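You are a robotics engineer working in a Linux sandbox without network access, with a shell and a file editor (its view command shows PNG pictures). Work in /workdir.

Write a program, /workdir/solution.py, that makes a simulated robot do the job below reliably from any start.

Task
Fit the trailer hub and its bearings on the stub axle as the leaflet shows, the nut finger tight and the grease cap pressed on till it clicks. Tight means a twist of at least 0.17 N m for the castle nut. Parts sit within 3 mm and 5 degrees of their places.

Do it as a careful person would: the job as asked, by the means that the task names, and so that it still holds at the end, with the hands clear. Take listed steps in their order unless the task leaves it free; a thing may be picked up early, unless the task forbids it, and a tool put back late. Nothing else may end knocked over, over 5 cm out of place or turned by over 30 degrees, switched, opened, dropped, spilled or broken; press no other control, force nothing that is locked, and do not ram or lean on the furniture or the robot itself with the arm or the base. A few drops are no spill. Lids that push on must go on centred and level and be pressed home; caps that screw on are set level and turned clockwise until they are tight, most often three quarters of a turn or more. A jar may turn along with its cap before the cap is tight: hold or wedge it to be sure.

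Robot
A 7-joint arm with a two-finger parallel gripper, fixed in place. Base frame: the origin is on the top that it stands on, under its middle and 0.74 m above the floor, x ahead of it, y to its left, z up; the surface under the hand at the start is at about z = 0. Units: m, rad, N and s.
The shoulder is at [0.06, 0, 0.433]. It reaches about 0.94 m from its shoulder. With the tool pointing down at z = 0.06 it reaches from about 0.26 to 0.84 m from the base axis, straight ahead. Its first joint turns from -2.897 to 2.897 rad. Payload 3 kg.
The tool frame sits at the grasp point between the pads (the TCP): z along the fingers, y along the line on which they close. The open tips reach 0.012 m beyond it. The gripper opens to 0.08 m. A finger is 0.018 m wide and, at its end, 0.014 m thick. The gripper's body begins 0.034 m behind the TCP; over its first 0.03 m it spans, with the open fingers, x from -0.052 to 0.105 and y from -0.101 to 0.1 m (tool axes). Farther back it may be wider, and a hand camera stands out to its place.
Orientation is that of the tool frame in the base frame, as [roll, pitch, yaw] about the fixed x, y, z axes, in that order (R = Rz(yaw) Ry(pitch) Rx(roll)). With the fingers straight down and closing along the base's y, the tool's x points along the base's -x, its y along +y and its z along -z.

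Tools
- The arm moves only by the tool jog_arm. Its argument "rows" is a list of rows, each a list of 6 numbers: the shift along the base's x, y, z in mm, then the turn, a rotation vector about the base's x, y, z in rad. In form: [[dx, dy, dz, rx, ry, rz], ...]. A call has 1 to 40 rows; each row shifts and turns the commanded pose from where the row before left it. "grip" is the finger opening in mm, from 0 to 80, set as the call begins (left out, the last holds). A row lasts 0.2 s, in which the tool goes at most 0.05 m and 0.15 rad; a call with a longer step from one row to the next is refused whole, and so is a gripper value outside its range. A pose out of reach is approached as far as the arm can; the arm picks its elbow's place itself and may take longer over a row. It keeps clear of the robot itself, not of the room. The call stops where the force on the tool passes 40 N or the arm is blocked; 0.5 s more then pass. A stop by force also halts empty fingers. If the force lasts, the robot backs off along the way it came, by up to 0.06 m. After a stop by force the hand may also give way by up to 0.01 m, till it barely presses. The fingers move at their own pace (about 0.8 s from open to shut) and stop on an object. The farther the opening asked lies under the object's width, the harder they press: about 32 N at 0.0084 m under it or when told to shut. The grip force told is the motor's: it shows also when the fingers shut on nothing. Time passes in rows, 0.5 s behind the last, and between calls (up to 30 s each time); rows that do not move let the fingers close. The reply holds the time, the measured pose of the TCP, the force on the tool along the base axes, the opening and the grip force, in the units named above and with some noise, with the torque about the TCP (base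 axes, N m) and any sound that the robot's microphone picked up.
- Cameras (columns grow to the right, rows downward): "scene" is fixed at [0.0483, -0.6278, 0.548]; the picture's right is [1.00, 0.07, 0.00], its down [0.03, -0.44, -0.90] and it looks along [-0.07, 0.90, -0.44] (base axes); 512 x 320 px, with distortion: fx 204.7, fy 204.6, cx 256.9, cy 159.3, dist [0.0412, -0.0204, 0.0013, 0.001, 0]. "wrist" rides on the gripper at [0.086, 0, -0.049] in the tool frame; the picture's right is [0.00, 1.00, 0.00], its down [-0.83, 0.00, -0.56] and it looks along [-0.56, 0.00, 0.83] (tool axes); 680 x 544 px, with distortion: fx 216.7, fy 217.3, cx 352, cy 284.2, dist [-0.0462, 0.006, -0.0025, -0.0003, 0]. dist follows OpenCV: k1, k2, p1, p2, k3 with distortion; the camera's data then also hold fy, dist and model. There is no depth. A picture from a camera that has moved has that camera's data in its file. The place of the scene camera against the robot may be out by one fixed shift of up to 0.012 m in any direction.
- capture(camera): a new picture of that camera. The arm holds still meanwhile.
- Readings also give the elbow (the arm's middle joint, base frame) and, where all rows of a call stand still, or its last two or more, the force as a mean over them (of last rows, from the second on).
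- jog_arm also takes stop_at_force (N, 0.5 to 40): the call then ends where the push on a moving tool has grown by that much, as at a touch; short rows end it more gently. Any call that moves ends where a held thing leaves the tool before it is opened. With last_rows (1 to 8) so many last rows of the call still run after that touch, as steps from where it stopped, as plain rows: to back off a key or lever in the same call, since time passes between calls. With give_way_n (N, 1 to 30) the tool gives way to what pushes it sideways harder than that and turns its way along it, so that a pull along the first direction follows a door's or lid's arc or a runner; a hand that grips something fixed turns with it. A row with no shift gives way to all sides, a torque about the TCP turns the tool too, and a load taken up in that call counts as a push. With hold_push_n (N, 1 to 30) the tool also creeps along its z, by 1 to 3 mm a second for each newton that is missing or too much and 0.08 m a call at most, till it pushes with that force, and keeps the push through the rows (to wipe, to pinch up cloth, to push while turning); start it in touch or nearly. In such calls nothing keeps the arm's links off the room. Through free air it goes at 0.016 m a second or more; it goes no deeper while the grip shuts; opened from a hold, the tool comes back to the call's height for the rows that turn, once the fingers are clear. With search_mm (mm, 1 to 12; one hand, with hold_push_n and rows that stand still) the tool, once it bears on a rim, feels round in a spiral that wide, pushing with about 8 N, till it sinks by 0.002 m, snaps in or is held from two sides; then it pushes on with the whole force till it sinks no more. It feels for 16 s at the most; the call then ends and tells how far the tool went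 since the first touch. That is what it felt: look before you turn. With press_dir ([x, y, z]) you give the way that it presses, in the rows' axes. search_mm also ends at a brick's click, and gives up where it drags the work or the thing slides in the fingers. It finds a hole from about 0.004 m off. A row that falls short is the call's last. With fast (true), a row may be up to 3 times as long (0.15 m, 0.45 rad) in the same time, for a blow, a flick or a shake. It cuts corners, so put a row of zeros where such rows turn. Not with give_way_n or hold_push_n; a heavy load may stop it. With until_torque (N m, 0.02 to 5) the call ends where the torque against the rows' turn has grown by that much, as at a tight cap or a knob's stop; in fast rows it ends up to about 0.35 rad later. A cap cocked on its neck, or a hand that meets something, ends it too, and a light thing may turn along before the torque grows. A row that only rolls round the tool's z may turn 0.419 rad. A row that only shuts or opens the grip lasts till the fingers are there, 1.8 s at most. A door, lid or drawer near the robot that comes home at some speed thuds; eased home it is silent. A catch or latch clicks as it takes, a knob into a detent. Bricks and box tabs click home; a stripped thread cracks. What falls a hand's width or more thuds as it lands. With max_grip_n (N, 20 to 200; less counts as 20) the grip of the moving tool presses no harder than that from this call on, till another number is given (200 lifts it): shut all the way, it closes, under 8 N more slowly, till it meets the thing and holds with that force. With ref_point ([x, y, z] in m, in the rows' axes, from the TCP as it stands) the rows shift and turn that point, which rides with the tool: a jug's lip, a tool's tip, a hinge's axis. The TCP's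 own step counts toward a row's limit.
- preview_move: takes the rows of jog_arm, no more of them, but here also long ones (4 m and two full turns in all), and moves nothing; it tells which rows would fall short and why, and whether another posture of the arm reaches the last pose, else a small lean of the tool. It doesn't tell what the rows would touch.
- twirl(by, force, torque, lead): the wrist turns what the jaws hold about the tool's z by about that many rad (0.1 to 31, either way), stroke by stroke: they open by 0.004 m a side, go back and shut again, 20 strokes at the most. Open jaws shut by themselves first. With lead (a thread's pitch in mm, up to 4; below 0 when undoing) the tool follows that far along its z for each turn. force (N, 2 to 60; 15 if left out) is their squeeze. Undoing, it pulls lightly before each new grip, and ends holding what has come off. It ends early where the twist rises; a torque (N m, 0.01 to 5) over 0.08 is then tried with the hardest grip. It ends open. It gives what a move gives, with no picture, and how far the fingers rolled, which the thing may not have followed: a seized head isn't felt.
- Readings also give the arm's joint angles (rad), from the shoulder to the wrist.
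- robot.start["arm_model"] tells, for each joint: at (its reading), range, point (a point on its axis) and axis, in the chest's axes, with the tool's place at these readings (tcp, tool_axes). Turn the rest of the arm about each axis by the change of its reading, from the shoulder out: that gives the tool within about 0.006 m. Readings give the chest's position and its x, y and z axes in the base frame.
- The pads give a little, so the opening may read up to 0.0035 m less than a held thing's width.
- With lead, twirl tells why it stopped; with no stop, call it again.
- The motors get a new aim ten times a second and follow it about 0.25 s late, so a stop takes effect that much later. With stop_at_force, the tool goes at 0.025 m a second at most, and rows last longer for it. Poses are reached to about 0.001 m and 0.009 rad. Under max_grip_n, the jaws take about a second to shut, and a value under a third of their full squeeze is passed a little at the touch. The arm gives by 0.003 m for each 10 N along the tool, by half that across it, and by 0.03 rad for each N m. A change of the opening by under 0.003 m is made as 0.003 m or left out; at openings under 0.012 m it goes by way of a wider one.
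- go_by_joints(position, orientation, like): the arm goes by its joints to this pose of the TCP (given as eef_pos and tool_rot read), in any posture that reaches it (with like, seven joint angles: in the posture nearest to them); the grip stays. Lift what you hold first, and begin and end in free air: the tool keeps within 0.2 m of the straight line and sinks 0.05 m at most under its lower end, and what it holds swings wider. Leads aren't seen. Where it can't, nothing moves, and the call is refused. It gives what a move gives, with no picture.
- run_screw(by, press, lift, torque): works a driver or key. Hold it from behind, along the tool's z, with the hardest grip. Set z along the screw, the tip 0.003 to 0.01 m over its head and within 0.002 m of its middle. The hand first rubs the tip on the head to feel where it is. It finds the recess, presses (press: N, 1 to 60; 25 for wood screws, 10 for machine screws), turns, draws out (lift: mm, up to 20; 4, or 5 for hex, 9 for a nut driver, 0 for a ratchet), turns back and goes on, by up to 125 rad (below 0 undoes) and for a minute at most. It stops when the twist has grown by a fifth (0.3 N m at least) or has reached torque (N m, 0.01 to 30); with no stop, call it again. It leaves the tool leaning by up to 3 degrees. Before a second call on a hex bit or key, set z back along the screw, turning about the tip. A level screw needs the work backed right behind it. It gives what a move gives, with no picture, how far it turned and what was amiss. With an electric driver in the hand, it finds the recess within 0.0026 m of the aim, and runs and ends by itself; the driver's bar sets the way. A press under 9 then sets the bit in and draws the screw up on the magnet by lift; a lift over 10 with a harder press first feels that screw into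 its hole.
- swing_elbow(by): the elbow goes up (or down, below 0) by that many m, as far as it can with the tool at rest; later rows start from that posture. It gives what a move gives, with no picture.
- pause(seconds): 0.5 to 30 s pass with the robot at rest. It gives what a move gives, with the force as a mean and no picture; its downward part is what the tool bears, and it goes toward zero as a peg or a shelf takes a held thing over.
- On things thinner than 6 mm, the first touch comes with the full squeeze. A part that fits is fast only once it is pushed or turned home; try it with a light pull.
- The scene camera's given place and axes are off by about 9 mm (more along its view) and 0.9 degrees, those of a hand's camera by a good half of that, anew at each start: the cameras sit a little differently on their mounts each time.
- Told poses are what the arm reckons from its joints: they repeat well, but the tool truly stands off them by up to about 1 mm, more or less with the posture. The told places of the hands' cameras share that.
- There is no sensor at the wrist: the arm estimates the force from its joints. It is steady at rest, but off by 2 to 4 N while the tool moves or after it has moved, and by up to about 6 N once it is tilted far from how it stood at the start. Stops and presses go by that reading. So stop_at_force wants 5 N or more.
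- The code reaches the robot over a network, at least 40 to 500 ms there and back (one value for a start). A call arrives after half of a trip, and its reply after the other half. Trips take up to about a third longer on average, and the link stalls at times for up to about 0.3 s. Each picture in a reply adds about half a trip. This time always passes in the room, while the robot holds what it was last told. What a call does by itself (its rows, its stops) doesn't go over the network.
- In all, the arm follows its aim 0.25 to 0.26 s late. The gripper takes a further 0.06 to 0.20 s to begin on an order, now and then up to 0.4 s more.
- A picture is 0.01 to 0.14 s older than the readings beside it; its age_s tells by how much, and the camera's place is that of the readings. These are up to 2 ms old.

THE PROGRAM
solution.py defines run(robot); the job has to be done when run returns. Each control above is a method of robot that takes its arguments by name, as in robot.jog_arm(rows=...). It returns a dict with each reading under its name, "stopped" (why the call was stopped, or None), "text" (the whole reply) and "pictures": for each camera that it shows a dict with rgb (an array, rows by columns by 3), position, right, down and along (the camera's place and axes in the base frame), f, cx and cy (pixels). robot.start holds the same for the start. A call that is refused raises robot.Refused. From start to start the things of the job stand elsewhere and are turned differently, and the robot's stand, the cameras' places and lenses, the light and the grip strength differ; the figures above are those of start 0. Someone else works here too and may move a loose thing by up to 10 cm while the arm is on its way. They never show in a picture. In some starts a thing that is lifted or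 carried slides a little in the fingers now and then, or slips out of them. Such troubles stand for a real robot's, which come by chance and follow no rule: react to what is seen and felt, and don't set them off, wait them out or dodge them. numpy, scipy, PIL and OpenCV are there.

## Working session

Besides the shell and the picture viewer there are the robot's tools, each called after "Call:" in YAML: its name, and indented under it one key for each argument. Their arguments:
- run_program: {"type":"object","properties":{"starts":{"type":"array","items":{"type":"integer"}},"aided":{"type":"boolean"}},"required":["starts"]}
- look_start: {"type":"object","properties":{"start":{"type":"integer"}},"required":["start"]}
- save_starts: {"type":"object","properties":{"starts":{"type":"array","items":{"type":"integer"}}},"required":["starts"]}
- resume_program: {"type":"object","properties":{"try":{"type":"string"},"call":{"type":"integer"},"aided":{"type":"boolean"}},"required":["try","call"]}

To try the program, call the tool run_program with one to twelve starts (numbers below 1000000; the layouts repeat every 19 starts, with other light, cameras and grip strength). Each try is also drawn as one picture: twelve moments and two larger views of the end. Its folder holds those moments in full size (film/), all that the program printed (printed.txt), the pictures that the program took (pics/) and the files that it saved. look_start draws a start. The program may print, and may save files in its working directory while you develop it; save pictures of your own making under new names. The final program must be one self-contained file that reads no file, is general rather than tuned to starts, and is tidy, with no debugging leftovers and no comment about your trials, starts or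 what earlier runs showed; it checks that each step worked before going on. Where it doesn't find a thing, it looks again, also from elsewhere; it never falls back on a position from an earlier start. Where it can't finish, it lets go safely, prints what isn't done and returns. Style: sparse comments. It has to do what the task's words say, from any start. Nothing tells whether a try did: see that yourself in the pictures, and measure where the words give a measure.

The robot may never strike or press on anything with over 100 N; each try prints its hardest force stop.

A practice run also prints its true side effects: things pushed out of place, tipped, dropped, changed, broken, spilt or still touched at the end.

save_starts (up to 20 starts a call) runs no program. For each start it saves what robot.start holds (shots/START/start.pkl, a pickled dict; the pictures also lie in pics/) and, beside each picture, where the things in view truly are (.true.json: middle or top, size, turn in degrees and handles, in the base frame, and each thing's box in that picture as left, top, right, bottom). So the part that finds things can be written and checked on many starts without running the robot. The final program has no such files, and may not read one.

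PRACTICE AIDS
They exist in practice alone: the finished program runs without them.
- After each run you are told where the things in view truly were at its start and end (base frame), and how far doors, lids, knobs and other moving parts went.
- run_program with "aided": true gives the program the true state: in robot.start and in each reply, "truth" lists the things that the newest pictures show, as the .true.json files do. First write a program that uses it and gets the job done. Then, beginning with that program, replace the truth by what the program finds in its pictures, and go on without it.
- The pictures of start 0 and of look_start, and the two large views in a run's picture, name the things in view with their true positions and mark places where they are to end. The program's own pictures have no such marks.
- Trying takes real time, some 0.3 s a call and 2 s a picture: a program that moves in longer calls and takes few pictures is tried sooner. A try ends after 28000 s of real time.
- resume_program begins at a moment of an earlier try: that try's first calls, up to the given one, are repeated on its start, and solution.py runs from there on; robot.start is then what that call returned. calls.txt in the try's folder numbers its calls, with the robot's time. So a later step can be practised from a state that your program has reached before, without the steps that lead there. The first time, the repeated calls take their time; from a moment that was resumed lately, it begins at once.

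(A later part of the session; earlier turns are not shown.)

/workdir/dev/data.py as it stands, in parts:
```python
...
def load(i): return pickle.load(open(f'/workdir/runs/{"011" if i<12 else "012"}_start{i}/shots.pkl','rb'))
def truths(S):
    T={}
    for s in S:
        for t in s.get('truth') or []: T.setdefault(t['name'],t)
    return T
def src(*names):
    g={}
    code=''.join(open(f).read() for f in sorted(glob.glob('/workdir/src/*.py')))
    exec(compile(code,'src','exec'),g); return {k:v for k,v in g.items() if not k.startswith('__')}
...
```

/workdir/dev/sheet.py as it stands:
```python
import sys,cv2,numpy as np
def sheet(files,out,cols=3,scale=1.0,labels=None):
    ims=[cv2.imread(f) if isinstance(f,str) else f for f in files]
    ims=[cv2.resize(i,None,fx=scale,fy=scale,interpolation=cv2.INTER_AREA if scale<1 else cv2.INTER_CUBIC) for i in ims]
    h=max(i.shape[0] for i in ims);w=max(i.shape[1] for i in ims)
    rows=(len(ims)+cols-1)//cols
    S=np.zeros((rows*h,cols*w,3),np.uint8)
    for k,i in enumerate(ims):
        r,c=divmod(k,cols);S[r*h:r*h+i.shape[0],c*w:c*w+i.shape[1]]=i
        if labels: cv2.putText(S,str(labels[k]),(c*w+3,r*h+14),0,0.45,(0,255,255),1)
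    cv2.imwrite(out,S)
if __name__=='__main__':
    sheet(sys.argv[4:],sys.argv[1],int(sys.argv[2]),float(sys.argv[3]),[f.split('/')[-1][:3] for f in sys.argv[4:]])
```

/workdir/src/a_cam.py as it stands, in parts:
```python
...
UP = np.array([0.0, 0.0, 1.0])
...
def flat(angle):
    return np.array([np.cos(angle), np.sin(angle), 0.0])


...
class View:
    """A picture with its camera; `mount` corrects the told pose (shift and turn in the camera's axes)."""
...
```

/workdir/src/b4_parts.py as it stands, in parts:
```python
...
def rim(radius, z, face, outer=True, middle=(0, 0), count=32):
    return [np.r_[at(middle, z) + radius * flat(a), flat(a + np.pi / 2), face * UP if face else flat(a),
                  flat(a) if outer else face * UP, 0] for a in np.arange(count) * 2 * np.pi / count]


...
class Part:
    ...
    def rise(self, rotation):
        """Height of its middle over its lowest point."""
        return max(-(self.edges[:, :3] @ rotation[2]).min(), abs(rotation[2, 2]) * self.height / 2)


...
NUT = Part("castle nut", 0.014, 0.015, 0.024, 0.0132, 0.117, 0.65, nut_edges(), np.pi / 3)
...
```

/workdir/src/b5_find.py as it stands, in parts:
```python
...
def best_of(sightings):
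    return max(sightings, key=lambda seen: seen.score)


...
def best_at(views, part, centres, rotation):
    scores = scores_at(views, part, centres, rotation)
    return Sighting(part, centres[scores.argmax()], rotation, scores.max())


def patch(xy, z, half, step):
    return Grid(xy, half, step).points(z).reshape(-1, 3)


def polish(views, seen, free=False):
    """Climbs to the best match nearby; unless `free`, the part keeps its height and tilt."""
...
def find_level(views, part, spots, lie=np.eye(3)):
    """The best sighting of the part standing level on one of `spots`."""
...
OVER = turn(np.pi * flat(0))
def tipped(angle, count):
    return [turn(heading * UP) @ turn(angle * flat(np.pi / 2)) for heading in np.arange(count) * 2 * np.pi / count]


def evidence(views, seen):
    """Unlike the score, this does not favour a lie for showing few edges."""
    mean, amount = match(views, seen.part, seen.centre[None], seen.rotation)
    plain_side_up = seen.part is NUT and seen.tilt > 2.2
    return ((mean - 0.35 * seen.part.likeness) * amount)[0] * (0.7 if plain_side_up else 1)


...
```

```bash
cd /workdir && cat src/e_job.py
```

```text
TIP, TIP_CORNER = np.array([0.0, 0.0, 0.012]), np.array([-0.009, 0.0, 0.012])
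LEVEL = np.zeros(3)
CAMERA_LOW, CAMERA_UP = np.radians(25), np.radians(-92)
# The finger opening and the force with which each part is pressed home.
PRESSES = {SEAL: (0.033, 30), LARGE: (0.027, 30), HUB: (0.034, 20), SMALL: (0.022, 30),
           WASHER: (0.021, 12), NUT: (0.014, 8), CAP: (0.020, 30)}


class Pose:
    def __init__(self, position, yaw, lean=LEVEL):
        self.position, self.yaw, self.lean = position, yaw, lean
        self.rotation = attitude(yaw, lean)

    def __iter__(self):
        return iter((self.position, self.yaw, self.lean))

    def raised(self, z):
        return Pose(at(self.position, z), self.yaw, self.lean)

    def points(self, opening):
        return self.position + hand_points(opening) @ self.rotation.T

    def within_reach(self):
        return min(reach_margins(self.position, self.rotation)) > 0


class Grasp:
    """A hold on a part; `pitch` is the hand's lean at which the part hangs upright."""

    def __init__(self, seen, pose, pitch):
        self.part, self.pose, self.pitch = seen.part, pose, pitch
        self.offset = (seen.centre - pose.position) @ pose.rotation
        self.width = None

    def holding_at(self, centre, yaw, pitch):
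        lean = lean_toward(yaw, pitch)
        return Pose(centre - attitude(yaw, lean) @ self.offset, yaw, lean)


class Job:
    def __init__(self, robot):
        self.robot, self.arm = robot, Arm(robot)
        self.room = self.grasp = None
        self.waiting = list(PARTS)
        self.tumbled = set()
        self.last_place = {}
        self.failed_holds, self.let_down = [], []

    # Moving about

    def first_reachable(self, options, path):
        """Of options given as (cost, pose, ...), the cheapest whose path the arm can follow."""
        for option in sorted(options, key=lambda option: option[0])[:25]:
            if self.arm.reaches([tuple(pose) for pose in path(option[1])]):
                return option[1:]
        raise OutOfReach("no pose within the arm's reach")

    def axle_yaw(self, yaw):
        ahead = bearing_of(self.room.axle)
        return np.clip(yaw, ahead - 1.6, ahead + 3.2)

    def rise(self, z=CRUISE):
        arm = self.arm
        if arm.position[2] < z - 0.002:
            self.move(Pose(at(arm.position, z), arm.yaw, arm.lean))

    def move(self, pose, **options):
        """A move through free air, taken up again if it is halted."""
        for _ in range(3):
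            if self.arm.go(*pose, step=0.025 if self.grasp else 0.035, **options) or self.dropped():
                return
        raise Trouble("the arm's way is blocked")

    def travel(self, pose, **options):
        """Goes to a pose at cruising height or over it, turning the hand over the axle where there is room."""
        arm, z = self.arm, max(pose.position[2], CRUISE)
        self.rise(z)
        near = np.linalg.norm((pose.position - arm.position)[:2]) < 0.03 and abs(pose.yaw - arm.yaw) < 0.3
        if not near:
            for yaw in (self.axle_yaw(arm.yaw), self.axle_yaw(pose.yaw)):
                if np.linalg.norm(arm.position[:2] - self.room.axle) > 0.02 or abs(yaw - arm.yaw) > 0.1:
                    self.move(Pose(at(self.room.axle, z), yaw))
        self.move(pose.raised(z), **options)

    # Looking

    def sweep(self, xy):
        """Four close pictures all round, from as near to `xy` as the hand has room to turn."""
        ends = [at(xy + share * (self.room.axle - xy), CRUISE) for share in np.linspace(0, 1, 21)]
        place = next((end for end in ends if Pose(end, 0).within_reach() and self.room.margin(end)[0] > 0.1), ends[-1])
        yaws = self.turns_at(place)
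        self.travel(Pose(place, yaws[0]), grip=80)
        return self.views_round(place, yaws)

    def overview(self, aside):
        """Four pictures of the whole bench."""
        place = lookout(bearing_of(self.room.axle) + aside)
        yaws = self.turns_at(place)
        self.travel(Pose(at(self.room.axle, CRUISE), self.axle_yaw(yaws[0])))
        self.move(Pose(lookout(bearing_of(self.room.axle)), self.arm.yaw))
        views = self.views_round(place, yaws)
        self.move(Pose(lookout(bearing_of(self.room.axle)), self.axle_yaw(self.arm.yaw)))
        return views

    def turns_at(self, place):
        yaws = bearing_of(place) + np.array([-1.5, 0, 1.5, 3.0])
        return yaws if self.arm.yaw < yaws.mean() else yaws[::-1]

    def views_round(self, place, yaws):
        views = []
        for yaw in yaws:
            self.move(Pose(place, yaw))
            views.append(self.arm.look())
        return views

    def find_axle(self):
        arm = self.arm
        views = [View(self.robot.start["pictures"][camera]) for camera in ("wrist", "scene")]
        self.rise(0.35)
        for bearing in (0.0, 0.7, -0.7, 1.4, -1.4, None):
            for rough in (plate for plate in map(find_plate, views) if plate is not None):
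                place = at(rough, HIGH) + 0.06 * flat(bearing_of(rough))
                self.move(Pose(at(place, 0.35), bearing_of(place) - 1.5), grip=80)
                views = self.views_round(place, self.turns_at(place))
                for plate in (plate for plate in map(find_plate, views) if plate is not None):
                    plate, mount, miss = calibrate(views, plate, np.zeros(6))
                    if miss < 0.8:
                        arm.mount = mount
                        return plate, views
                self.rise(0.35)
            if bearing is not None:
                place = at(SHOULDER, 0.38) + 0.42 * flat(bearing)
                self.move(Pose(place, bearing))
                views = self.views_round(place, bearing + np.array([0, 1.5, -1.5]))
        raise Trouble("the stub axle was not found")

    def survey(self):
        plate, views = self.find_axle()
        self.room = Room(plate, views)
        plate, self.arm.mount, _ = calibrate(views + self.sweep(plate[:2]), plate, self.arm.mount)
        self.room = room = Room(plate, views)
        for part in (HUB, WASHER, SEAL, CAP, LARGE, SMALL, NUT):
            seen = find_among(views, part, *room.spots(views, part, room.axle, 0.44), tumbled=False)[0]
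            self.last_place[part] = seen.xy
            if seen.score > 0.5:
                self.remember(seen)

    def remember(self, seen):
        room, part = self.room, seen.part
        room.parts[part], self.last_place[part] = seen, seen.xy
        if part is HUB:
            room.free(seen.xy, 0.1)
        if part is WASHER and abs(seen.foot - PEG_SHOULDER) < 0.002:
            room.stand = seen.xy

    def lose(self, part, xy=None):
        """Forgets where a part lies; with `xy`, it fell there and may lie any way up."""
        self.room.parts.pop(part, None)
        if xy is not None:
            self.last_place[part] = xy[:2]
            self.tumbled.add(part)

    def likeliest(self, views, part, centre, reach, tumbled):
        spots, odds = self.room.spots(views, part, centre, reach)
        for other, xy in self.let_down:
            odds -= 0.15 * (other is part) * (np.linalg.norm(spots[:, :2] - xy, axis=1) < 0.025)
        return find_among(views, part, spots, odds, tumbled)

    def search(self, part):
        """Looks closely round the part's last place, then at the likeliest places on the whole bench."""
        place = self.last_place[part]
        for attempt in range(7):
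            tumbled = part in self.tumbled or attempt > 0
            seen, merit = self.likeliest(self.sweep(place), part, place, 0.05 if attempt else 0.125, tumbled)
            if seen.score > 0.65 and merit > 0.98 - 0.07 * attempt:
                if tumbled:
                    self.tumbled.add(part)
                return self.remember(seen)
            if attempt:
                self.let_down.append((part, place))
            place = self.likeliest(self.overview((0, 0.4, -0.4)[attempt % 3]), part, self.room.axle, 0.5, True)[0].xy
        raise Trouble(f"the {part.name} was not found")

    def confirm(self, views, seen):
        """The sighting made exact in new pictures, or None if the part is not there."""
        part = seen.part
        if 0.1 < seen.tilt < 3.04:
            exact = polish(views, best_at(views, part, patch(seen.xy, seen.centre[2], 0.006, 0.001), seen.rotation))
        else:
            find = find_either_way_up if part in self.tumbled else find_level
            exact = find(views, part, patch(seen.xy, seen.foot, 0.012, 0.002))
        if best_at(views[-1:], part, patch(exact.xy, exact.centre[2], 0.001, 0.001), exact.rotation).score < 0.58:
            self.let_down.append((part, seen.xy))
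            return self.lose(part)
        self.remember(exact)
        return exact

    # Taking and laying down

    def plan_grasp(self, seen):
        part, options = seen.part, []
        by_shape = part is HUB or (part is NUT and seen.tilt < 0.5)
        headings = np.arange(0, 6.28, part.period) + (part is NUT) * np.pi / 2 if by_shape else np.radians(np.arange(0, 360, 10))
        lowest = seen.foot + (-0.002 if part is WASHER and abs(seen.foot - PEG_SHOULDER) < 0.002 else 0.0012)
        hand = hand_points(part.width + 0.014)
        for heading, pitch in product(headings, np.radians(np.arange(-225, 131, 5))):
            rotation = seen.rotation @ attitude(heading, lean_toward(heading, pitch))
            if rotation[2, 2] > -0.7 or abs(rotation[2, 1]) > (0.5 if by_shape else 0.1):
                continue
            heading, lean = heading_and_lean(rotation)
            yaw = wrist_yaw(heading, seen.xy)
            if yaw is None:
                continue
            points = hand @ rotation.T
            position = seen.centre - (part.grasp - part.height / 2) * rotation[:, 2]
            position[2] = max(position[2], lowest - points[len(BODY):, 2].min())
            pose = Pose(position, yaw, lean)
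            if not pose.within_reach() or position[2] + points[:len(BODY), 2].min() < 0.001:
                continue
            gaps = self.room.gaps(position + points, but=part)
            cost = crowding(gaps) + 0.08 * abs(yaw - self.arm.yaw) + 10 * min(abs(pitch), 0.6)
            cost += 10 * max(0, pitch - CAMERA_LOW, CAMERA_UP - pitch) * (abs(pitch) > 0.6) + 2 * np.linalg.norm(lean)
            cost += sum(3 for other, failed in self.failed_holds if other is part and np.trace(failed.T @ rotation) > 2.8)
            options.append((cost, pose, pitch, gaps.min()))
        pose, pitch, gap = self.first_reachable(options, lambda pose: [pose.raised(CRUISE), pose])
        return Grasp(seen, pose, pitch), gap

    def pick(self, part):
        """One try at taking the part; on success `self.grasp` is set."""
        arm = self.arm
        self.rise()
        arm.unwind(bearing_of(self.room.axle))
        if part not in self.room.parts:
            self.search(part)
        seen, views = self.room.parts[part], []
        for close in (False, True):
            try:
                grasp, gap = self.plan_grasp(seen)
            except OutOfReach:
                self.let_down.append((part, seen.xy))
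                return self.lose(part)
            self.travel(grasp.pose.raised(CRUISE), grip=1000 * (part.width + 0.014))
            if close:
                above = grasp.pose.raised(seen.top + 0.03)
                arm.go(*above) if gap > 0.001 else arm.creep(*above)
            views.append(arm.look())
            tilt, seen = seen.tilt, self.confirm(views, seen)
            if seen is None or abs(seen.tilt - tilt) > 1:
                return
        grasp = self.adjusted(grasp, seen)
        arm.settle(*grasp.pose.raised(arm.position[2]))
        arm.creep(*grasp.pose)
        if arm.position[2] < grasp.pose.position[2] + 0.004:
            grasp.offset = (seen.centre - arm.position) @ arm.rotation
            arm.grip(0.041, max_grip_n=35) if part is SEAL else arm.grip(0, max_grip_n=20)
            grasp.width = arm.width
            if arm.reply["gripper_force"] > 0.7 and (part is SEAL or -0.003 < arm.width - part.width < 0.003 + 0.003 * (seen.tilt > 0.5)):
                self.grasp = grasp
                self.room.parts.pop(part)
                self.tumbled.discard(part)
                return
            arm.grip(part.width + 0.014)
        self.failed_holds.append((part, grasp.pose.rotation))
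        self.let_down.append((part, seen.xy))
        self.lose(part, seen.xy)

    def adjusted(self, grasp, seen):
        """The same hold, on the part as last seen."""
        yaw, lean = grasp.pose.yaw, grasp.pose.lean
        if seen.part.period and seen.tilt < 0.1:
            spin = np.arctan2(seen.rotation[1, 0], seen.rotation[0, 0]) + (seen.part is NUT) * np.pi / 2
            change = wrap(spin - yaw, seen.part.period)
            yaw, lean = yaw + change, turn(change * UP) @ lean
        return Grasp(seen, Pose(seen.centre - attitude(yaw, lean) @ grasp.offset, yaw, lean), grasp.pitch)

    def dropped(self):
        """Whether the part in the hand has just been lost."""
        arm, grasp = self.arm, self.grasp
        if grasp is None:
            return False
        arm.jog(np.zeros((2, 6)))
        if arm.reply["gripper_force"] > 0.7 and arm.width > grasp.width - 0.006:
            return False
        raise Dropped

    def lay_down(self):
        """Lays the held part on a free spot, as near to upright as the hand can turn it."""
        arm, room, grasp, part = self.arm, self.room, self.grasp, self.grasp.part
        # Bearings tip over onto their narrow ends; the nut and the cap can rest on their sides halfway.
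        left = {LARGE: 1.08, SMALL: 1.35}.get(part, np.pi / 2) if grasp.pitch < -2 else 0.55
        pitch = np.clip(grasp.pitch, max(CAMERA_UP, min(-0.8, grasp.pitch + left)), CAMERA_LOW)
        rise = part.rise(turn((pitch - grasp.pitch) * flat(np.pi / 2)))
        options = []
        for spot in patch(room.axle, 0.0, 0.32, 0.04):
            free = min(room.gaps(patch(spot, 0.0, part.radius + 0.02, 0.01)).min(), room.margin(spot)[0] - 0.09)
            if free < 0 or min(reach_margins(at(spot, 0.013), attitude(0))) < 0.02:
                continue
            for yaw in bearing_of(spot) + np.arange(-1.6, 3.3, 0.4):
                pose = grasp.holding_at(spot + rise * UP, yaw, pitch)
                pose.position[2] += max(0, 0.001 + 0.008 * (pitch < -1.4) - pose.points(part.width + 0.014)[:, 2].min())
                if pose.within_reach() and pose.raised(CRUISE).within_reach():
                    cost = crowding(room.gaps(pose.points(part.width + 0.014))) - 20 * min(free, 0.05)
                    options.append((cost + np.linalg.norm((spot - arm.position)[:2]) + 0.05 * abs(yaw - arm.yaw), pose, spot))
        pose, spot = self.first_reachable(options, lambda pose: [Pose(at(pose.position, CRUISE), pose.yaw), pose.raised(CRUISE), pose])
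        self.travel(pose.raised(CRUISE))
        self.move(pose.raised(pose.position[2] + 0.015))
        arm.creep(*pose, force=6)
        self.release()
        self.lose(part, spot)
        self.rise()

    def release(self):
        self.arm.grip(self.grasp.part.width + 0.014)
        self.grasp = None

    # At the axle

    def over_axle(self, foot, yaw, shift=LEVEL):
        part = self.grasp.part
        return self.grasp.holding_at(at(self.room.axle, foot + part.height / 2) + shift, yaw, self.grasp.pitch)

    def thread_on(self):
        """Carries the held part over the axle and lowers it until it bears; returns the height of its top."""
        arm, part = self.arm, self.grasp.part
        start, end = AXLE_TOP + (0.014 if part is CAP else 0.008), part.seat - part.height - 0.012
        yaws = sorted(self.axle_yaw(arm.yaw + np.arange(-5, 5, 0.2)), key=lambda yaw: abs(yaw - arm.yaw))
        yaw = next((yaw for yaw in yaws if self.over_axle(start, yaw).within_reach()), yaws[0])
        above = self.over_axle(start, yaw)
        self.rise(above.position[2] + 0.008)
        self.move(above.raised(above.position[2] + 0.008))
        tries = []
        for along, across in ((0, 0), (1.3, 0), (-1.3, 0), (0, 1.3), (0, -1.3), (2.6, 0), (-2.6, 0), (4, 0), (-4, 0), (None, None)):
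            shift = min(tries, key=lambda tried: tried[0])[1] if along is None else (along * flat(yaw) + across * flat(yaw + np.pi / 2)) / 1000
            self.rise(above.position[2])
            arm.settle(*self.over_axle(start, yaw, shift))
            self.dropped()
            low = self.over_axle(end, yaw, shift)
            arm.creep(*low.raised(max(low.position[2], 0.081)))
            foot = start + arm.position[2] - above.position[2]
            tries.append((foot + 0.0005 * bool(tries), shift))
            if foot < (0.092 if part is CAP else AXLE_TOP - 0.0015):
                break
        return foot + part.height

    def run_nut_down(self):
        arm = self.arm
        arm.grip(0, max_grip_n=200)
        self.grasp = None
        for _ in range(5):
            if arm.note(self.robot.twirl(by=31, force=15, torque=0.25, lead=1.5))["stopped"]:
                break
        arm.note(self.robot.twirl(by=0.4, force=15, torque=0.35, lead=1.5))
        arm.grip(NUT.width + 0.014)

    def pressing_pose(self, part, opening):
        """The fingertips on both sides of the seated part's top; leant over for parts too low for the palm to clear the axle."""
        top = at(self.room.axle, part.seat)
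        if part.seat > 0.07:
            return Pose(top + TIP, self.axle_yaw(self.arm.yaw))
        options = []
        for yaw in bearing_of(top) + np.radians(np.arange(-100, 191, 10)):
            lean = lean_toward(yaw, np.radians(-55))
            pose = Pose(top - attitude(yaw, lean) @ TIP_CORNER, yaw, lean)
            toward_robot = np.cos(yaw - bearing_of(top))
            if toward_robot > -0.45 and pose.within_reach() and pose.raised(CRUISE).within_reach():
                options.append((crowding(self.room.gaps(pose.points(opening), axle=False)) - 0.3 * toward_robot, pose))
        return self.first_reachable(options, lambda pose: [Pose(at(top, CRUISE), pose.yaw), pose.raised(CRUISE), pose])[0]

    def press(self, pose, start, force):
        """Feels down from `start` above the pose and presses on what it meets; returns how far above the pose that is."""
        arm, seat = self.arm, pose.position[2]
        self.rise(seat + start)
        arm.settle(*pose.raised(seat + start))
        if not arm.creep(*pose.raised(seat - 0.007)):
            touch = arm.position[2]
            arm.go(*pose.raised(touch + 0.002))
            arm.creep(*pose.raised(touch - 0.028), force=force)
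        return arm.position[2] - seat

    def press_home(self, part, top):
        """Presses the part down from `top`; returns how far above its seat it stays."""
        opening, force = PRESSES[part]
        self.rise(max(CRUISE, top + 0.025))
        cruise = self.arm.position[2]
        pose = self.pressing_pose(part, opening)
        self.move(Pose(at(self.room.axle, cruise), pose.yaw), grip=1000 * opening)
        self.arm.settle(*pose.raised(cruise))
        proud = self.press(pose, max(top - part.seat, 0) + 0.01, force)
        for _ in range(2):
            if proud < 0.0013 or part is NUT:
                break
            # A cocked part is levelled by pressing near its rim.
            for side in (1, -1):
                self.press(Pose(pose.position + side * 0.42 * min(part.radius, 0.024) * flat(pose.yaw), pose.yaw, pose.lean), proud + 0.01, force)
            proud = self.press(pose, proud + 0.01, force + 5)
        self.rise(cruise)
        self.move(Pose(at(self.room.axle, cruise), pose.yaw))
        return proud

    def fit(self, part):
        arm = self.arm
        for _ in range(14):
            self.pick(part)
            if self.grasp is None:
                continue
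            try:
                if abs(self.grasp.pitch) > (0.02 if part is NUT else 0.6):
                    self.lay_down()
                    continue
                top = self.thread_on()
                self.run_nut_down() if part is NUT else self.release()
            except Dropped:
                self.release()
                if np.linalg.norm(arm.position[:2] - self.room.axle) > part.radius + 0.015:
                    self.lose(part, arm.position)
                    continue
                top = AXLE_TOP + part.height
                if part is NUT:
                    top = NUT.seat + 0.012
            proud = self.press_home(part, top)
            for _ in range(2 * (part is NUT)):
                if proud > 0.0015:
                    self.move(Pose(at(self.room.axle, CRUISE), arm.yaw), grip=1000 * (NUT.width + 0.014))
                    arm.creep(at(self.room.axle, NUT.seat + proud - NUT.height + NUT.grasp), arm.yaw, LEVEL)
                    self.run_nut_down()
                    proud = self.press_home(part, top)
            if proud > 0.0022:
                raise Trouble(f"the {part.name} stays {1000 * proud:.0f} mm above its seat")
            if proud > -0.0017:
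                return
            self.lose(part, self.room.axle)
        raise Trouble(f"the {part.name} could not be brought to the axle")

    def let_go(self):
        """Leaves the hand empty and clear of the work."""
        try:
            if self.grasp:
                self.lay_down()
        except (Trouble, Dropped, self.robot.Refused):
            self.release()
        self.arm.go(at(self.arm.position, max(self.arm.position[2], HIGH)), None, self.arm.lean)

    def run(self):
        try:
            self.survey()
            while self.waiting:
                self.fit(self.waiting[0])
                self.room.hub_fitted |= self.waiting.pop(0) is HUB
            print("Done: the hub is fitted, the nut is tight and the cap is on.")
        except (Trouble, self.robot.Refused) as trouble:
            print(f"Stopped: {trouble}. Not fitted: {', '.join(part.name for part in self.waiting)}.")
        self.let_go()


def run(robot):
    Job(robot).run()
```

```bash
cd /workdir && cat dev/spy.py dev/t_hunt.py dev/lg.sh dev/shots.py dev/crops.py dev/data.py; ls runs | tail -30; ls runs/030_start61; tail -40 runs/030_start61/log.txt | cut -c1-220
```

```text
# ---- development logging (not part of the final program)
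import pickle, time, traceback
SHOTS = []
TRUE = {}
TNAME = dict(zip(PARTS, ['hub oil seal','large taper bearing','trailer hub','small taper bearing','thrust washer','castle nut','grease cap']))
def LOG(*a): print(*a, file=open('log.txt', 'a'))
_note = Arm.note
def note(self, r):
    _note(self, r)
    self.calls = getattr(self, 'calls', -1) + 1
    if r['stopped'] and 'as much as was ask' not in r['stopped'] and 'twist' not in r['stopped']: LOG('  !', r['t'], r['stopped'][:110], self.position.round(3), self.width)
    if r.get('heard'): LOG('  ~', r['t'], r['heard'])
    if 'out of reach' in r['text']: LOG('  short', r['t'], self.position.round(3), np.round(r['joint angles'], 2))
    if 'fingers rolled' in r: LOG('  twirl', r['stopped'] and r['stopped'][:30], r['fingers rolled'], round(self.position[2], 4))
    if 'JOB' in globals() and JOB.grasp and JOB.grasp.part is SEAL: GF.append(r['gripper_force'])
    return r
GF = []
Arm.note = note
def look(self):
    import sys
    r = self.robot.capture(camera='wrist'); p = dict(r['pictures']['wrist'])
    p.update(tag=sys._getframe(1).f_code.co_name, part=JOB.waiting and TNAME[JOB.waiting[0]], p=self.position, R=self.rotation, truth=r.get('truth'), width=self.width, mount=self.mount, plate=JOB.room and JOB.room.plate, t=self.reply['t'])
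    p['rgb'] = np.array(p['rgb']); SHOTS.append(p)
    for t in r.get('truth') or []: TRUE[t['name']] = t
    if not r.get('truth') and self.robot.start.get('truth'): TRUE.clear()
    return View(r['pictures']['wrist'], self.mount)
Arm.look = look
def show(s):
    if s is None: return 'None'
    t = TRUE.get(TNAME[s.part])
    return '%s sc %.2f tilt %.0f at %s' % (s.part.name, s.score, np.degrees(s.tilt), s.centre.round(3).tolist()) + (' err %s true tilt %s' % (((s.centre - t['centre']) * 1000).round(1).tolist(), t['tilt']) if t else '')
def spy(name, after):
    f = getattr(Job, name)
    def g(self, *a, **k):
        r = f(self, *a, **k); text = after(self, r, *a)
        if text: LOG('%.0f' % self.arm.reply['t'], name, text)
        return r
    setattr(Job, name, g)
spy('survey', lambda j, r: '%s %s ' % (j.room.plate.round(4), (j.arm.mount * 1000).round(1)) + ''.join('\n    ' + show(s) for s in j.room.parts.values()))
spy('confirm', lambda j, r, views, seen: show(r) if r is None or len(views) > 1 else None)
spy('plan_grasp', lambda j, r, seen: 'gap %.3f yaw %.2f pitch %.2f lean %.2f' % (r[1], r[0].pose.yaw - bearing_of(seen.xy), r[0].pitch, np.linalg.norm(r[0].pose.lean)) if r[1] < 0.004 or abs(r[0].pitch) > 0.01 else None)
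spy('pick', lambda j, r, part: '%s width %s force %s offset %s' % (part.name, j.arm.width, j.arm.reply['gripper_force'], (j.grasp.offset * 1000).round(1)) if j.grasp else 'FAILED ' + part.name)
spy('lay_down', lambda j, r: str(j.last_place[j.waiting[0]].round(3)) + ' lean %.2f' % np.linalg.norm(j.arm.lean))
spy('thread_on', lambda j, r: 'foot %.4f force %s' % (r - j.grasp.part.height, j.arm.reply['wrist_force']))
spy('press_home', lambda j, r, part, top: '%s proud %.1f' % (part.name, r * 1000))
spy('press', lambda j, r, *a: '%.1f' % (r * 1000) if r > 0.0013 else None)
spy('fit', lambda j, r, part: 'min seal force %.1f' % min(GF[:-1]) if part is SEAL else None)
spy('sweep', lambda j, r, xy: '%s %s' % (j.arm.position.round(3), np.round(j.arm.reply['joint angles'], 1)))
spy('overview', lambda j, r, a: str(np.round(j.arm.reply['joint angles'], 1)))
_un = Arm.unwind
def un(self, b):
    q = self.reply['joint angles']; _un(self, b)
    if q != self.reply['joint angles']: LOG('  unwound', np.round(q, 1), np.round(self.reply['joint angles'], 1))
Arm.unwind = un
spy('likeliest', lambda j, r, *a: 'merit %.2f %s' % (r[1], show(r[0])))
_creep = Arm.creep
def creep(self, *a, **k):
    import sys
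    r = _creep(self, *a, **k); who = sys._getframe(1).f_code.co_name
    if (who in ('pick', 'lay_down') and not r) or who == 'thread_on' and self.position[2] > 0.1: LOG('   creep', who, r, ((self.position - a[0]) * 1000).round(1), round(self.position[2], 4), self.reply['wrist_force'])
    return r
Arm.creep = creep
def run(robot):
    global JOB
    JOB = Job(robot)
    try: main(JOB)
    except Exception: LOG(traceback.format_exc()); raise
    finally: pickle.dump(SHOTS, open('shots.pkl', 'wb'))
def main(job): job.run()
import sys,time; sys.path.insert(0,'/workdir/dev')
from data import *
globals().update(src())
P=dict(zip(NAMES,PARTS))
for r in sys.argv[1:]:
    S=pickle.load(open(f'/workdir/runs/{r}/shots.pkl','rb')); mount,plate=S[-1]['mount'],S[-1]['plate']
    V=[View(s,mount) for s in S[:4]]; room=Room(plate,V); room.hub_fitted=r=='026_start56'
    t0=time.time(); T=truths(S[:4]); line=''
    for part in (HUB, WASHER, SEAL, CAP, LARGE, SMALL, NUT):
        s,m=find_among(V,part,*room.spots(V,part,room.axle,0.44),False); room.parts[part]=s
        if part is HUB: room.free(s.xy,0.1)
        if part is WASHER: room.stand=s.xy
        line+=' %.2f/%.2f e%.0f'%(s.score,m,1000*np.linalg.norm(s.centre-T[NAMES[PARTS.index(part)]]['centre']))
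    print(r,line,'%.0fs'%(time.time()-t0))
    R=[s for s in S[8:] if s['tag']=='views_round']
    for k in range(0,len(R),4):
        ss=R[k:k+4]; V=[View(s,mount) for s in ss]; part=P[ss[0]['part']]; t=truths(ss).get(ss[0]['part']); t0=time.time()
        high=ss[0]['p'][2]>0.2
        if high and r=='026_start56' and k>4: continue
        s,m=find_among(V,part,*(room.spots(V,part,room.axle,0.5) if high else room.spots(V,part,ss[0]['p'],0.16)),True)
        print('  ',ss[0]['t'],part.name[:5],'high' if high else 'low','%.2f/%.2f tilt %.0f'%(s.score,m,np.degrees(s.tilt)),t and (((s.centre-t['centre'])*1000).round(0).tolist(),t['tilt']) or s.centre.round(3),'%.0fs'%(time.time()-t0))
#!/bin/sh
for d in "$@"; do echo == $d; grep -v "^    [a-z]" /workdir/runs/$d/log.txt | grep -v "^  File\|^     \|sweep\|confirm [a-z]\|   tumbled" | awk '!(/plan_grasp/ && p) {print} {p=/plan_grasp/}' | sed 's/bearing //; s/stopped in row.*the held/held/; s/; the commanded pose is now the measured one//' | cut -c1-130; done
import sys; sys.path.insert(0,'/workdir/dev')
from data import *
S=pickle.load(open(f'/workdir/runs/{sys.argv[1]}/shots.pkl','rb'))
t0,t1=float(sys.argv[2]),float(sys.argv[3]); sc=float(sys.argv[4]) if len(sys.argv)>4 else 0.7
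ss=[s for s in S if t0<=s['t']<=t1]
sheet([bgr(s['rgb'][:440]) for s in ss],'/workdir/dev/o.png',min(len(ss),2 if sc>0.6 else 4),sc,['%.0f'%s['t'] for s in ss])
import sys; sys.path.insert(0,'/workdir/dev')
from data import *
globals().update(src())
def crops(run,items,half=40,zoom=2.5):
    S=pickle.load(open(f'/workdir/runs/{run}/shots.pkl','rb')); ims=[];lab=[]
    for t0,t1,p in items:
        for s in [s for s in S if t0<=s['t']<=t1]:
            u,v=View(s,s['mount']).project(np.array([p],float))[0]
            ims.append(cv2.resize(cv2.getRectSubPix(bgr(s['rgb']),(2*half,2*half),(float(u),float(v))),None,fx=zoom,fy=zoom,interpolation=cv2.INTER_CUBIC)); lab.append('%.0f'%s['t'])
    sheet(ims,'/workdir/dev/o.png',6,1,lab)
if __name__=='__main__': crops(sys.argv[1],eval(sys.argv[2]))
import pickle,glob,sys,numpy as np,cv2
sys.path.insert(0,'/workdir/dev')
from sheet import sheet
def bgr(a): return np.ascontiguousarray(a[...,::-1])
def load(i): return pickle.load(open(f'/workdir/runs/{"011" if i<12 else "012"}_start{i}/shots.pkl','rb'))
def truths(S):
    T={}
    for s in S:
        for t in s.get('truth') or []: T.setdefault(t['name'],t)
    return T
def src(*names):
    g={}
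    code=''.join(open(f).read() for f in sorted(glob.glob('/workdir/src/*.py')))
    exec(compile(code,'src','exec'),g); return {k:v for k,v in g.items() if not k.startswith('__')}
NAMES=['hub oil seal','large taper bearing','trailer hub','small taper bearing','thrust washer','castle nut','grease cap']
def runs(pattern='01[68]_*'):
    for f in sorted(glob.glob(f'/workdir/runs/{pattern}/shots.pkl')):
        yield f.split('/')[-2], pickle.load(open(f,'rb'))
def truth_of(s,name=None):
    for t in s.get('truth') or []:
        if t['name']==(name or s['part']): return t
_runs=runs
def runs(pattern='01[68]_*'):
    import os
    cal=pickle.load(open('/workdir/dev/cal2.pkl','rb'))
    for r,S in _runs(pattern):
        for s in S:
            if r in cal: s['mount']=cal[r][1]; s['plate']=cal[r][0]
        yield r,S
018_start38
018_start40
018_start41
018_start42
018_start44
018_start46
018_start47
018_start48
018_start49
018_start50
018_start51
018_start52
019_start38
020_start38
021_start50
022_start50
023_start53
024_start53
025_start53
026_start53
026_start54
026_start55
026_start56
027_start55
027_start57
028_start58
028_start59
029_start58
030_start60
030_start61
calls.txt
film
film.png
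log.txt
pics
printed.txt
shots.pkl
solution.py
366 likeliest merit 1.41 castle nut sc 1.26 tilt 91 at [-0.144, -0.127, 0.01] err [-649.7, -26.4, -1.9] true tilt 90
393 sweep [ 0.325 -0.183  0.155] [ 0.8  0.4 -1.1  2.8  1.2  0.4  0.6]
393 likeliest merit 1.14 castle nut sc 1.14 tilt 96 at [-0.199, -0.154, 0.016] err [-704.7, -52.9, 4.4] true tilt 90
  unwound [ 0.8  0.4 -1.1  2.8  1.2  0.4  0.6] [-0.6  0.2 -0.   2.2  0.   0.7 -0.8]
414 plan_grasp gap -0.041 yaw 0.93 pitch 0.87 lean 0.60
425 plan_grasp gap -0.038 yaw 0.91 pitch 1.05 lean 0.43
453 confirm None
453 pick FAILED castle nut
476 sweep [ 0.323 -0.184  0.155] [-1.   0.1  0.3  2.9 -0.4  0.1 -2.7]
476 likeliest merit 1.22 castle nut sc 1.22 tilt 97 at [-0.274, -0.138, 0.005] err [-780.2, -37.4, -7.4] true tilt 90
476 plan_grasp gap -0.024 yaw 1.18 pitch 1.13 lean 0.32
497 plan_grasp gap -0.023 yaw 1.17 pitch 1.40 lean 0.08
530 confirm None
530 pick FAILED castle nut
552 sweep [ 0.319 -0.184  0.155] [-1.4  0.2  0.6  2.9 -0.7  0.1 -2.5]
552 likeliest merit 1.69 castle nut sc 1.57 tilt 22 at [-0.181, -0.251, 0.01] err [-686.7, -150.4, -2.3] true tilt 90
552 plan_grasp gap -0.008 yaw -0.99 pitch -2.36 lean 0.41
577 confirm None
577 pick FAILED castle nut
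596 sweep [ 0.324 -0.189  0.155] [-1.4  0.2  0.6  2.9 -0.7  0.2 -2.5]
596 likeliest merit 1.33 castle nut sc 1.15 tilt 92 at [-0.29, -0.133, 0.013] err [-796.2, -32.4, 1.1] true tilt 90
== goal castle nut 1.0
596 plan_grasp gap -0.023 yaw 1.23 pitch -2.01 lean 0.39
618 confirm None
618 pick FAILED castle nut
640 sweep [ 0.318 -0.184  0.155] [-1.4  0.2  0.6  2.9 -0.7  0.1 -2.5]
640 likeliest merit 1.19 castle nut sc 1.19 tilt 95 at [-0.24, -0.139, 0.013] err [-746.0, -37.7, 1.4] true tilt 90
640 pick FAILED castle nut
665 sweep [ 0.321 -0.182  0.155] [-0.4  0.1 -0.2  2.9  0.3  0.1  1.3]
665 likeliest merit 1.28 castle nut sc 1.18 tilt 19 at [-0.255, -0.254, 0.011] err [-760.7, -153.4, -1.3] true tilt 90
665 plan_grasp gap -0.025 yaw 1.04 pitch 0.00 lean 0.33
686 confirm None
686 pick FAILED castle nut
707 sweep [ 0.32  -0.19   0.155] [-1.4  0.2  0.6  2.9 -0.6  0.1 -2.5]
707 likeliest merit 1.07 castle nut sc 0.99 tilt 95 at [-0.276, -0.165, 0.001] err [-782.2, -63.7, -11.2] true tilt 90
707 plan_grasp gap -0.026 yaw 1.06 pitch -1.48 lean 0.17
736 confirm None
736 pick FAILED castle nut
757 sweep [ 0.319 -0.185  0.155] [-0.3  0.1 -0.2  2.9  0.3  0.1 -3.2]
757 likeliest merit 1.55 castle nut sc 1.45 tilt 23 at [-0.197, -0.253, 0.004] err [-703.0, -151.9, -8.0] true tilt 90
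```

```bash
cd /workdir && grep -n "" runs/030_start61/log.txt | awk -F: '{ $1=""; print }' | grep -B40 "^ 366" | head -70 | cut -c1-170; python3 dev/crops.py 030_start61 "[(266,370,(.506,-.101,.012))]"
```

```text
 34 sweep [ 0.35  -0.187  0.156] [ 0.8  0.5 -1.1  2.8  1.3  0.5  0.6]
 34 survey [ 0.3503 -0.1859  1.5679] [ -1.5   3.6  -8.   -6.2  -8.6 -10.2] 
     hub sc 1.18 tilt 0 at [0.231, -0.214, 0.03] err [0.0, -0.7, 0.0] true tilt 0
     washer sc 1.08 tilt 0 at [0.549, -0.252, 0.018] err [0.5, -1.7, 0.0] true tilt 0
     oil seal sc 0.90 tilt 0 at [0.387, -0.048, 0.004] err [0.5, -1.2, -0.5] true tilt 0
     grease cap sc 1.00 tilt 0 at [0.489, -0.323, 0.018] err [0.0, -2.2, 0.0] true tilt 0
     large bearing sc 1.08 tilt 0 at [0.547, -0.001, 0.008] err [1.3, -1.7, 0.0] true tilt 0
     small bearing sc 1.01 tilt 0 at [0.38, -0.311, 0.007] err [-0.7, -1.7, 0.0] true tilt 0
     castle nut sc 1.08 tilt 0 at [0.508, -0.203, 0.008] err [0.3, -1.7, -0.5] true tilt 0
 == goal large bearing -1.0
   unwound [ 0.8  0.5 -1.1  2.8  1.3  0.5  0.6] [-0.5  0.2 -0.1  2.2  0.   0.7 -0.8]
 62 plan_grasp gap 0.034 yaw -0.17 pitch -2.71 lean 0.44
 70 plan_grasp gap 0.045 yaw -0.35 pitch -2.71 lean 0.44
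 74 confirm large bearing sc 0.91 tilt 0 at [0.546, 0.001, 0.008] err [-0.2, 0.1, 0.0] true tilt 0
 87 pick large bearing width 0.0432 force 17.0 offset [ 1.1 -0.2  8.4]
 109 lay_down [ 0.59  -0.026] lean 1.61
 130 sweep [ 0.59  -0.026  0.156] [-0.7  0.6  0.6  2.2 -0.6  0.5 -2.6]
 130 likeliest merit 1.62 large bearing sc 1.27 tilt 180 at [0.599, -0.052, 0.008] err [0.3, -0.9, 0.0] true tilt 180
 == goal large bearing 1.0
 130 plan_grasp gap 0.068 yaw 3.06 pitch -2.71 lean 0.44
 135 plan_grasp gap 0.068 yaw 3.06 pitch -2.71 lean 0.44
 139 confirm large bearing sc 0.95 tilt 180 at [0.6, -0.051, 0.008] err [0.5, -0.2, 0.0] true tilt 180
 151 pick large bearing width 0.0442 force 18.0 offset [1.8 0.8 7.5]
 174 lay_down [ 0.67  -0.066] lean 1.60
 191 sweep [ 0.67  -0.066  0.155] [ 0.2  0.6 -0.3  2.   0.3  0.6  1.3]
 191 likeliest merit 1.36 large bearing sc 1.01 tilt 0 at [0.664, -0.062, 0.008] err [0.0, -1.7, 0.0] true tilt 0
 == goal castle nut -1.0
 191 plan_grasp gap 0.007 yaw -1.04 pitch -2.71 lean 0.44
 202 plan_grasp gap 0.009 yaw -1.02 pitch -2.71 lean 0.44
 207 confirm castle nut sc 0.91 tilt 0 at [0.508, -0.201, 0.008] err [-0.2, -0.4, -0.5] true tilt 0
 220 pick castle nut width 0.0236 force 17.7 offset [ 1.9 -0.   8.4]
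 244 lay_down [ 0.51  -0.106] lean 1.13
 266 sweep [ 0.511 -0.107  0.154] [ 0.2  0.4 -0.3  2.5  0.4  0.3  1.2]
 266 likeliest merit 0.96 castle nut sc 0.65 tilt 171 at [0.506, -0.103, 0.015] err [-0.5, -2.4, 3.2] true tilt 90
 296 overview [-0.5  0.2 -0.   2.2  0.   0.7 -3. ]
 296 likeliest merit 1.71 castle nut sc 1.48 tilt 34 at [0.615, 0.135, 0.015] err [109.3, 236.1, 2.6] true tilt 90
 332 sweep [0.536 0.038 0.156] [ 0.9  0.5 -0.7  2.4  0.8  0.5  1. ]
 332 likeliest merit 0.72 castle nut sc 0.72 tilt 62 at [0.615, 0.143, 0.023] err [109.3, 244.1, 10.6] true tilt 90
 366 overview [-0.1  0.3 -0.5  2.2  0.2  0.7 -3.3]
 366 likeliest merit 1.41 castle nut sc 1.26 tilt 91 at [-0.144, -0.127, 0.01] err [-649.7, -26.4, -1.9] true tilt 90
```

View /workdir/dev/o.png

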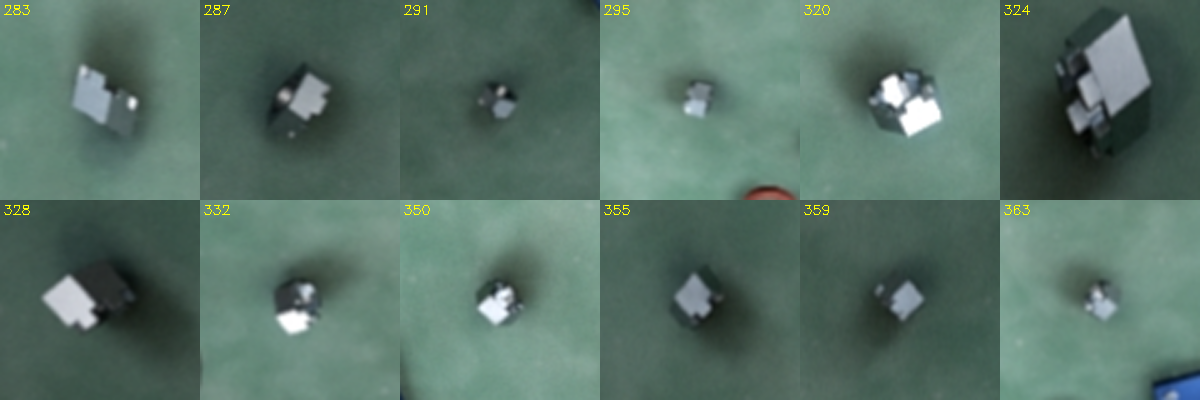

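```bash
cd /workdir && cat > dev/t_nut2.py <<'EOF'
import sys,time; sys.path.insert(0,'/workdir/dev')
from data import *
G=src(); globals().update(G)
def variant(crease,tops):
    edges = rim(7.4, 0, -1, False) + rim(7.4, 10.5, 1, False, count=12)
    for a in np.arange(6) * np.pi / 3:
        out, along = flat(a), flat(a + np.pi / 2)
        edges += [np.r_[12.1 * out + s * along + 0.5 * UP, along, -UP, out, 0] for s in np.linspace(-5, 5, 5)]
        edges += [np.r_[12.1 * out + s * along + 10.5 * UP, along, UP, out if tops else UP, 0] for s in (-5.3, 5.3)]
        edges += [np.r_[12.0 * out + s * along + 15 * UP, along, UP, out, 0] for s in (-2.5, 0, 2.5)]
        edges += [np.r_[7.8 * out + s * along + 15 * UP, along, UP, UP, 0] for s in (-2, 2)]
        edges += [np.r_[10 * out + s * along + 15 * UP, out, UP, UP, 0] for s in (-3.5, 3.5)]
        edges += [np.r_[13.9 * flat(a + np.pi / 6) + z * UP, UP, out, flat(a + np.pi / 3), 1-crease] for z in (2, 5, 8)]
        if tops>1: edges += [np.r_[12.0 * out + s * along + 13 * UP, UP, out, out, 0] for s in (-3.5, 3.5)]
    e=np.array(edges); e[:,:3]=e[:,:3]/1000-0.0075*UP; return e
sets=[]
for r in ['028_start58','028_start59','030_start60','030_start61','026_start53','026_start54']:
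    S=pickle.load(open(f'/workdir/runs/{r}/shots.pkl','rb')); mount=S[-1]['mount']
    R=[s for s in S if s['tag']=='views_round']
    n=0
    for k in range(4,len(R),4):
        ss=R[k:k+4]; t=truths(ss).get('castle nut')
        if ss[0]['p'][2]>0.2 or not t or np.linalg.norm(np.array(t['centre'][:2])-ss[0]['p'][:2])>0.16: continue
        if sets and sets[-1][0]==r and np.allclose(sets[-1][3]['centre'],t['centre'],atol=1e-3) and n>1: continue
        n+=1
        sets.append((r,ss[0]['t'],[View(s,mount) for s in ss],t))
for r,t0,V,t in sets:
    line='%s %4.0f true %3.0f d %.2f|'%(r[-2:],t0,t['tilt'],np.linalg.norm(np.array(t['centre'][:2])-V[0].picture['p'][:2]))
    for v in ((0,0),(1,0),(1,1),(1,2)):
        NUT.edges=variant(*v); sp=patch(np.array(t['centre']),0.0,0.004,0.002)
        c=[find_level(V,NUT,sp),find_level(V,NUT,sp,OVER),polish(V,best_of(best_at(V,NUT,sp+NUT.rise(l)*UP,l) for l in tipped(np.pi/2,36)))]
        line+=' '.join('%.2f/%4.0f'%(s.score,evidence(V,s)) for s in c)+' |'
    print(line)
EOF
python3 dev/t_nut2.py
```

```text
58  112 true  90 d 0.02|0.35/ -14 0.48/ 409 0.50/ 771 |0.30/-267 0.44/ 308 0.56/1132 |0.30/-267 0.45/ 383 0.54/1101 |0.30/-325 0.43/ 322 0.54/1148 |
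58  200 true  90 d 0.09|0.39/ 158 0.44/ 246 0.63/1243 |0.33/ -71 0.42/ 210 0.66/1490 |0.33/ -71 0.43/ 252 0.65/1512 |0.36/  32 0.40/ 167 0.63/1510 |
58  335 true   0 d 0.03|1.06/3658 1.27/2931 0.42/ 348 |0.98/3437 1.16/2786 0.41/ 319 |0.98/3437 1.14/2883 0.41/ 310 |0.94/3394 1.08/2820 0.40/ 317 |
59  118 true   0 d 0.04|1.15/3800 1.21/2551 0.39/ 164 |1.09/3659 1.11/2383 0.39/ 189 |1.09/3659 1.09/2466 0.39/ 231 |1.04/3612 1.02/2368 0.37/ 131 |
59  198 true  90 d 0.02|0.31/-203 0.33/ -66 0.77/1685 |0.30/-236 0.30/-159 0.82/1975 |0.30/-236 0.31/-126 0.80/1999 |0.24/-607 0.28/-254 0.79/2080 |
59  273 true 180 d 0.01|1.01/3309 1.66/4057 0.55/ 650 |0.94/3136 1.52/3835 0.54/ 684 |0.94/3136 1.48/3944 0.45/ 553 |0.89/3062 1.38/3818 0.49/ 819 |
59  320 true 180 d 0.01|1.01/3290 1.65/4006 0.42/ 336 |0.95/3121 1.52/3813 0.42/ 358 |0.95/3121 1.48/3938 0.41/ 351 |0.90/3091 1.39/3845 0.43/ 454 |
59  400 true  90 d 0.01|0.27/-389 0.30/-168 0.53/ 888 |0.24/-555 0.29/-177 0.68/1754 |0.24/-555 0.30/-179 0.67/1766 |0.23/-629 0.27/-287 0.70/2010 |
60   21 true   0 d 0.11|1.11/3184 1.08/1890 0.44/ 334 |1.02/2951 0.98/1756 0.43/ 338 |1.02/2951 0.96/1809 0.39/ 191 |0.99/2987 0.91/1761 0.40/ 220 |
60  227 true   0 d 0.07|1.17/3758 1.23/2550 0.49/ 653 |1.08/3491 1.12/2329 0.47/ 599 |1.08/3491 1.10/2395 0.43/ 424 |1.03/3477 1.03/2310 0.43/ 429 |
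60  292 true  90 d 0.01|0.27/-420 0.35/   1 0.74/1980 |0.24/-607 0.32/ -91 0.79/2372 |0.24/-607 0.34/ -50 0.78/2392 |0.24/-624 0.32/-127 0.79/2643 |
60  362 true 180 d 0.01|1.00/3337 1.63/4043 0.52/ 565 |0.94/3159 1.50/3878 0.52/ 637 |0.94/3159 1.46/3988 0.45/ 394 |0.88/3020 1.37/3912 0.44/ 412 |
60  424 true  90 d 0.07|0.33/-102 0.39/ 122 0.59/1163 |0.30/-243 0.36/  30 0.65/1558 |0.30/-243 0.34/ -19 0.65/1565 |0.30/-265 0.33/ -91 0.66/1725 |
60  491 true   0 d 0.01|1.14/3989 1.25/2831 0.44/ 439 |1.05/3748 1.13/2613 0.43/ 353 |1.05/3748 1.10/2695 0.42/ 388 |1.01/3747 1.03/2608 0.42/ 406 |
61   22 true   0 d 0.16|0.98/1987 0.91/1109 0.50/ 430 |0.92/1914 0.83/1012 0.48/ 409 |0.92/1914 0.82/1070 0.52/ 572 |0.89/1956 0.75/ 978 0.51/ 559 |
61  254 true  90 d 0.01|0.33/ -95 0.46/ 296 0.43/ 373 |0.31/-172 0.45/ 299 0.51/ 763 |0.31/-172 0.45/ 323 0.50/ 740 |0.30/-258 0.43/ 265 0.50/ 783 |
53   81 true   0 d 0.13|1.02/2627 0.96/1510 0.50/ 548 |0.94/2463 0.86/1311 0.50/ 609 |0.94/2463 0.85/1402 0.47/ 505 |0.91/2471 0.77/1235 0.44/ 411 |
54   20 true   0 d 0.14|0.96/2189 0.91/1246 0.48/ 431 |0.92/2183 0.84/1171 0.46/ 394 |0.92/2183 0.81/1181 0.46/ 403 |0.89/2189 0.74/1075 0.39/ 145 |
```

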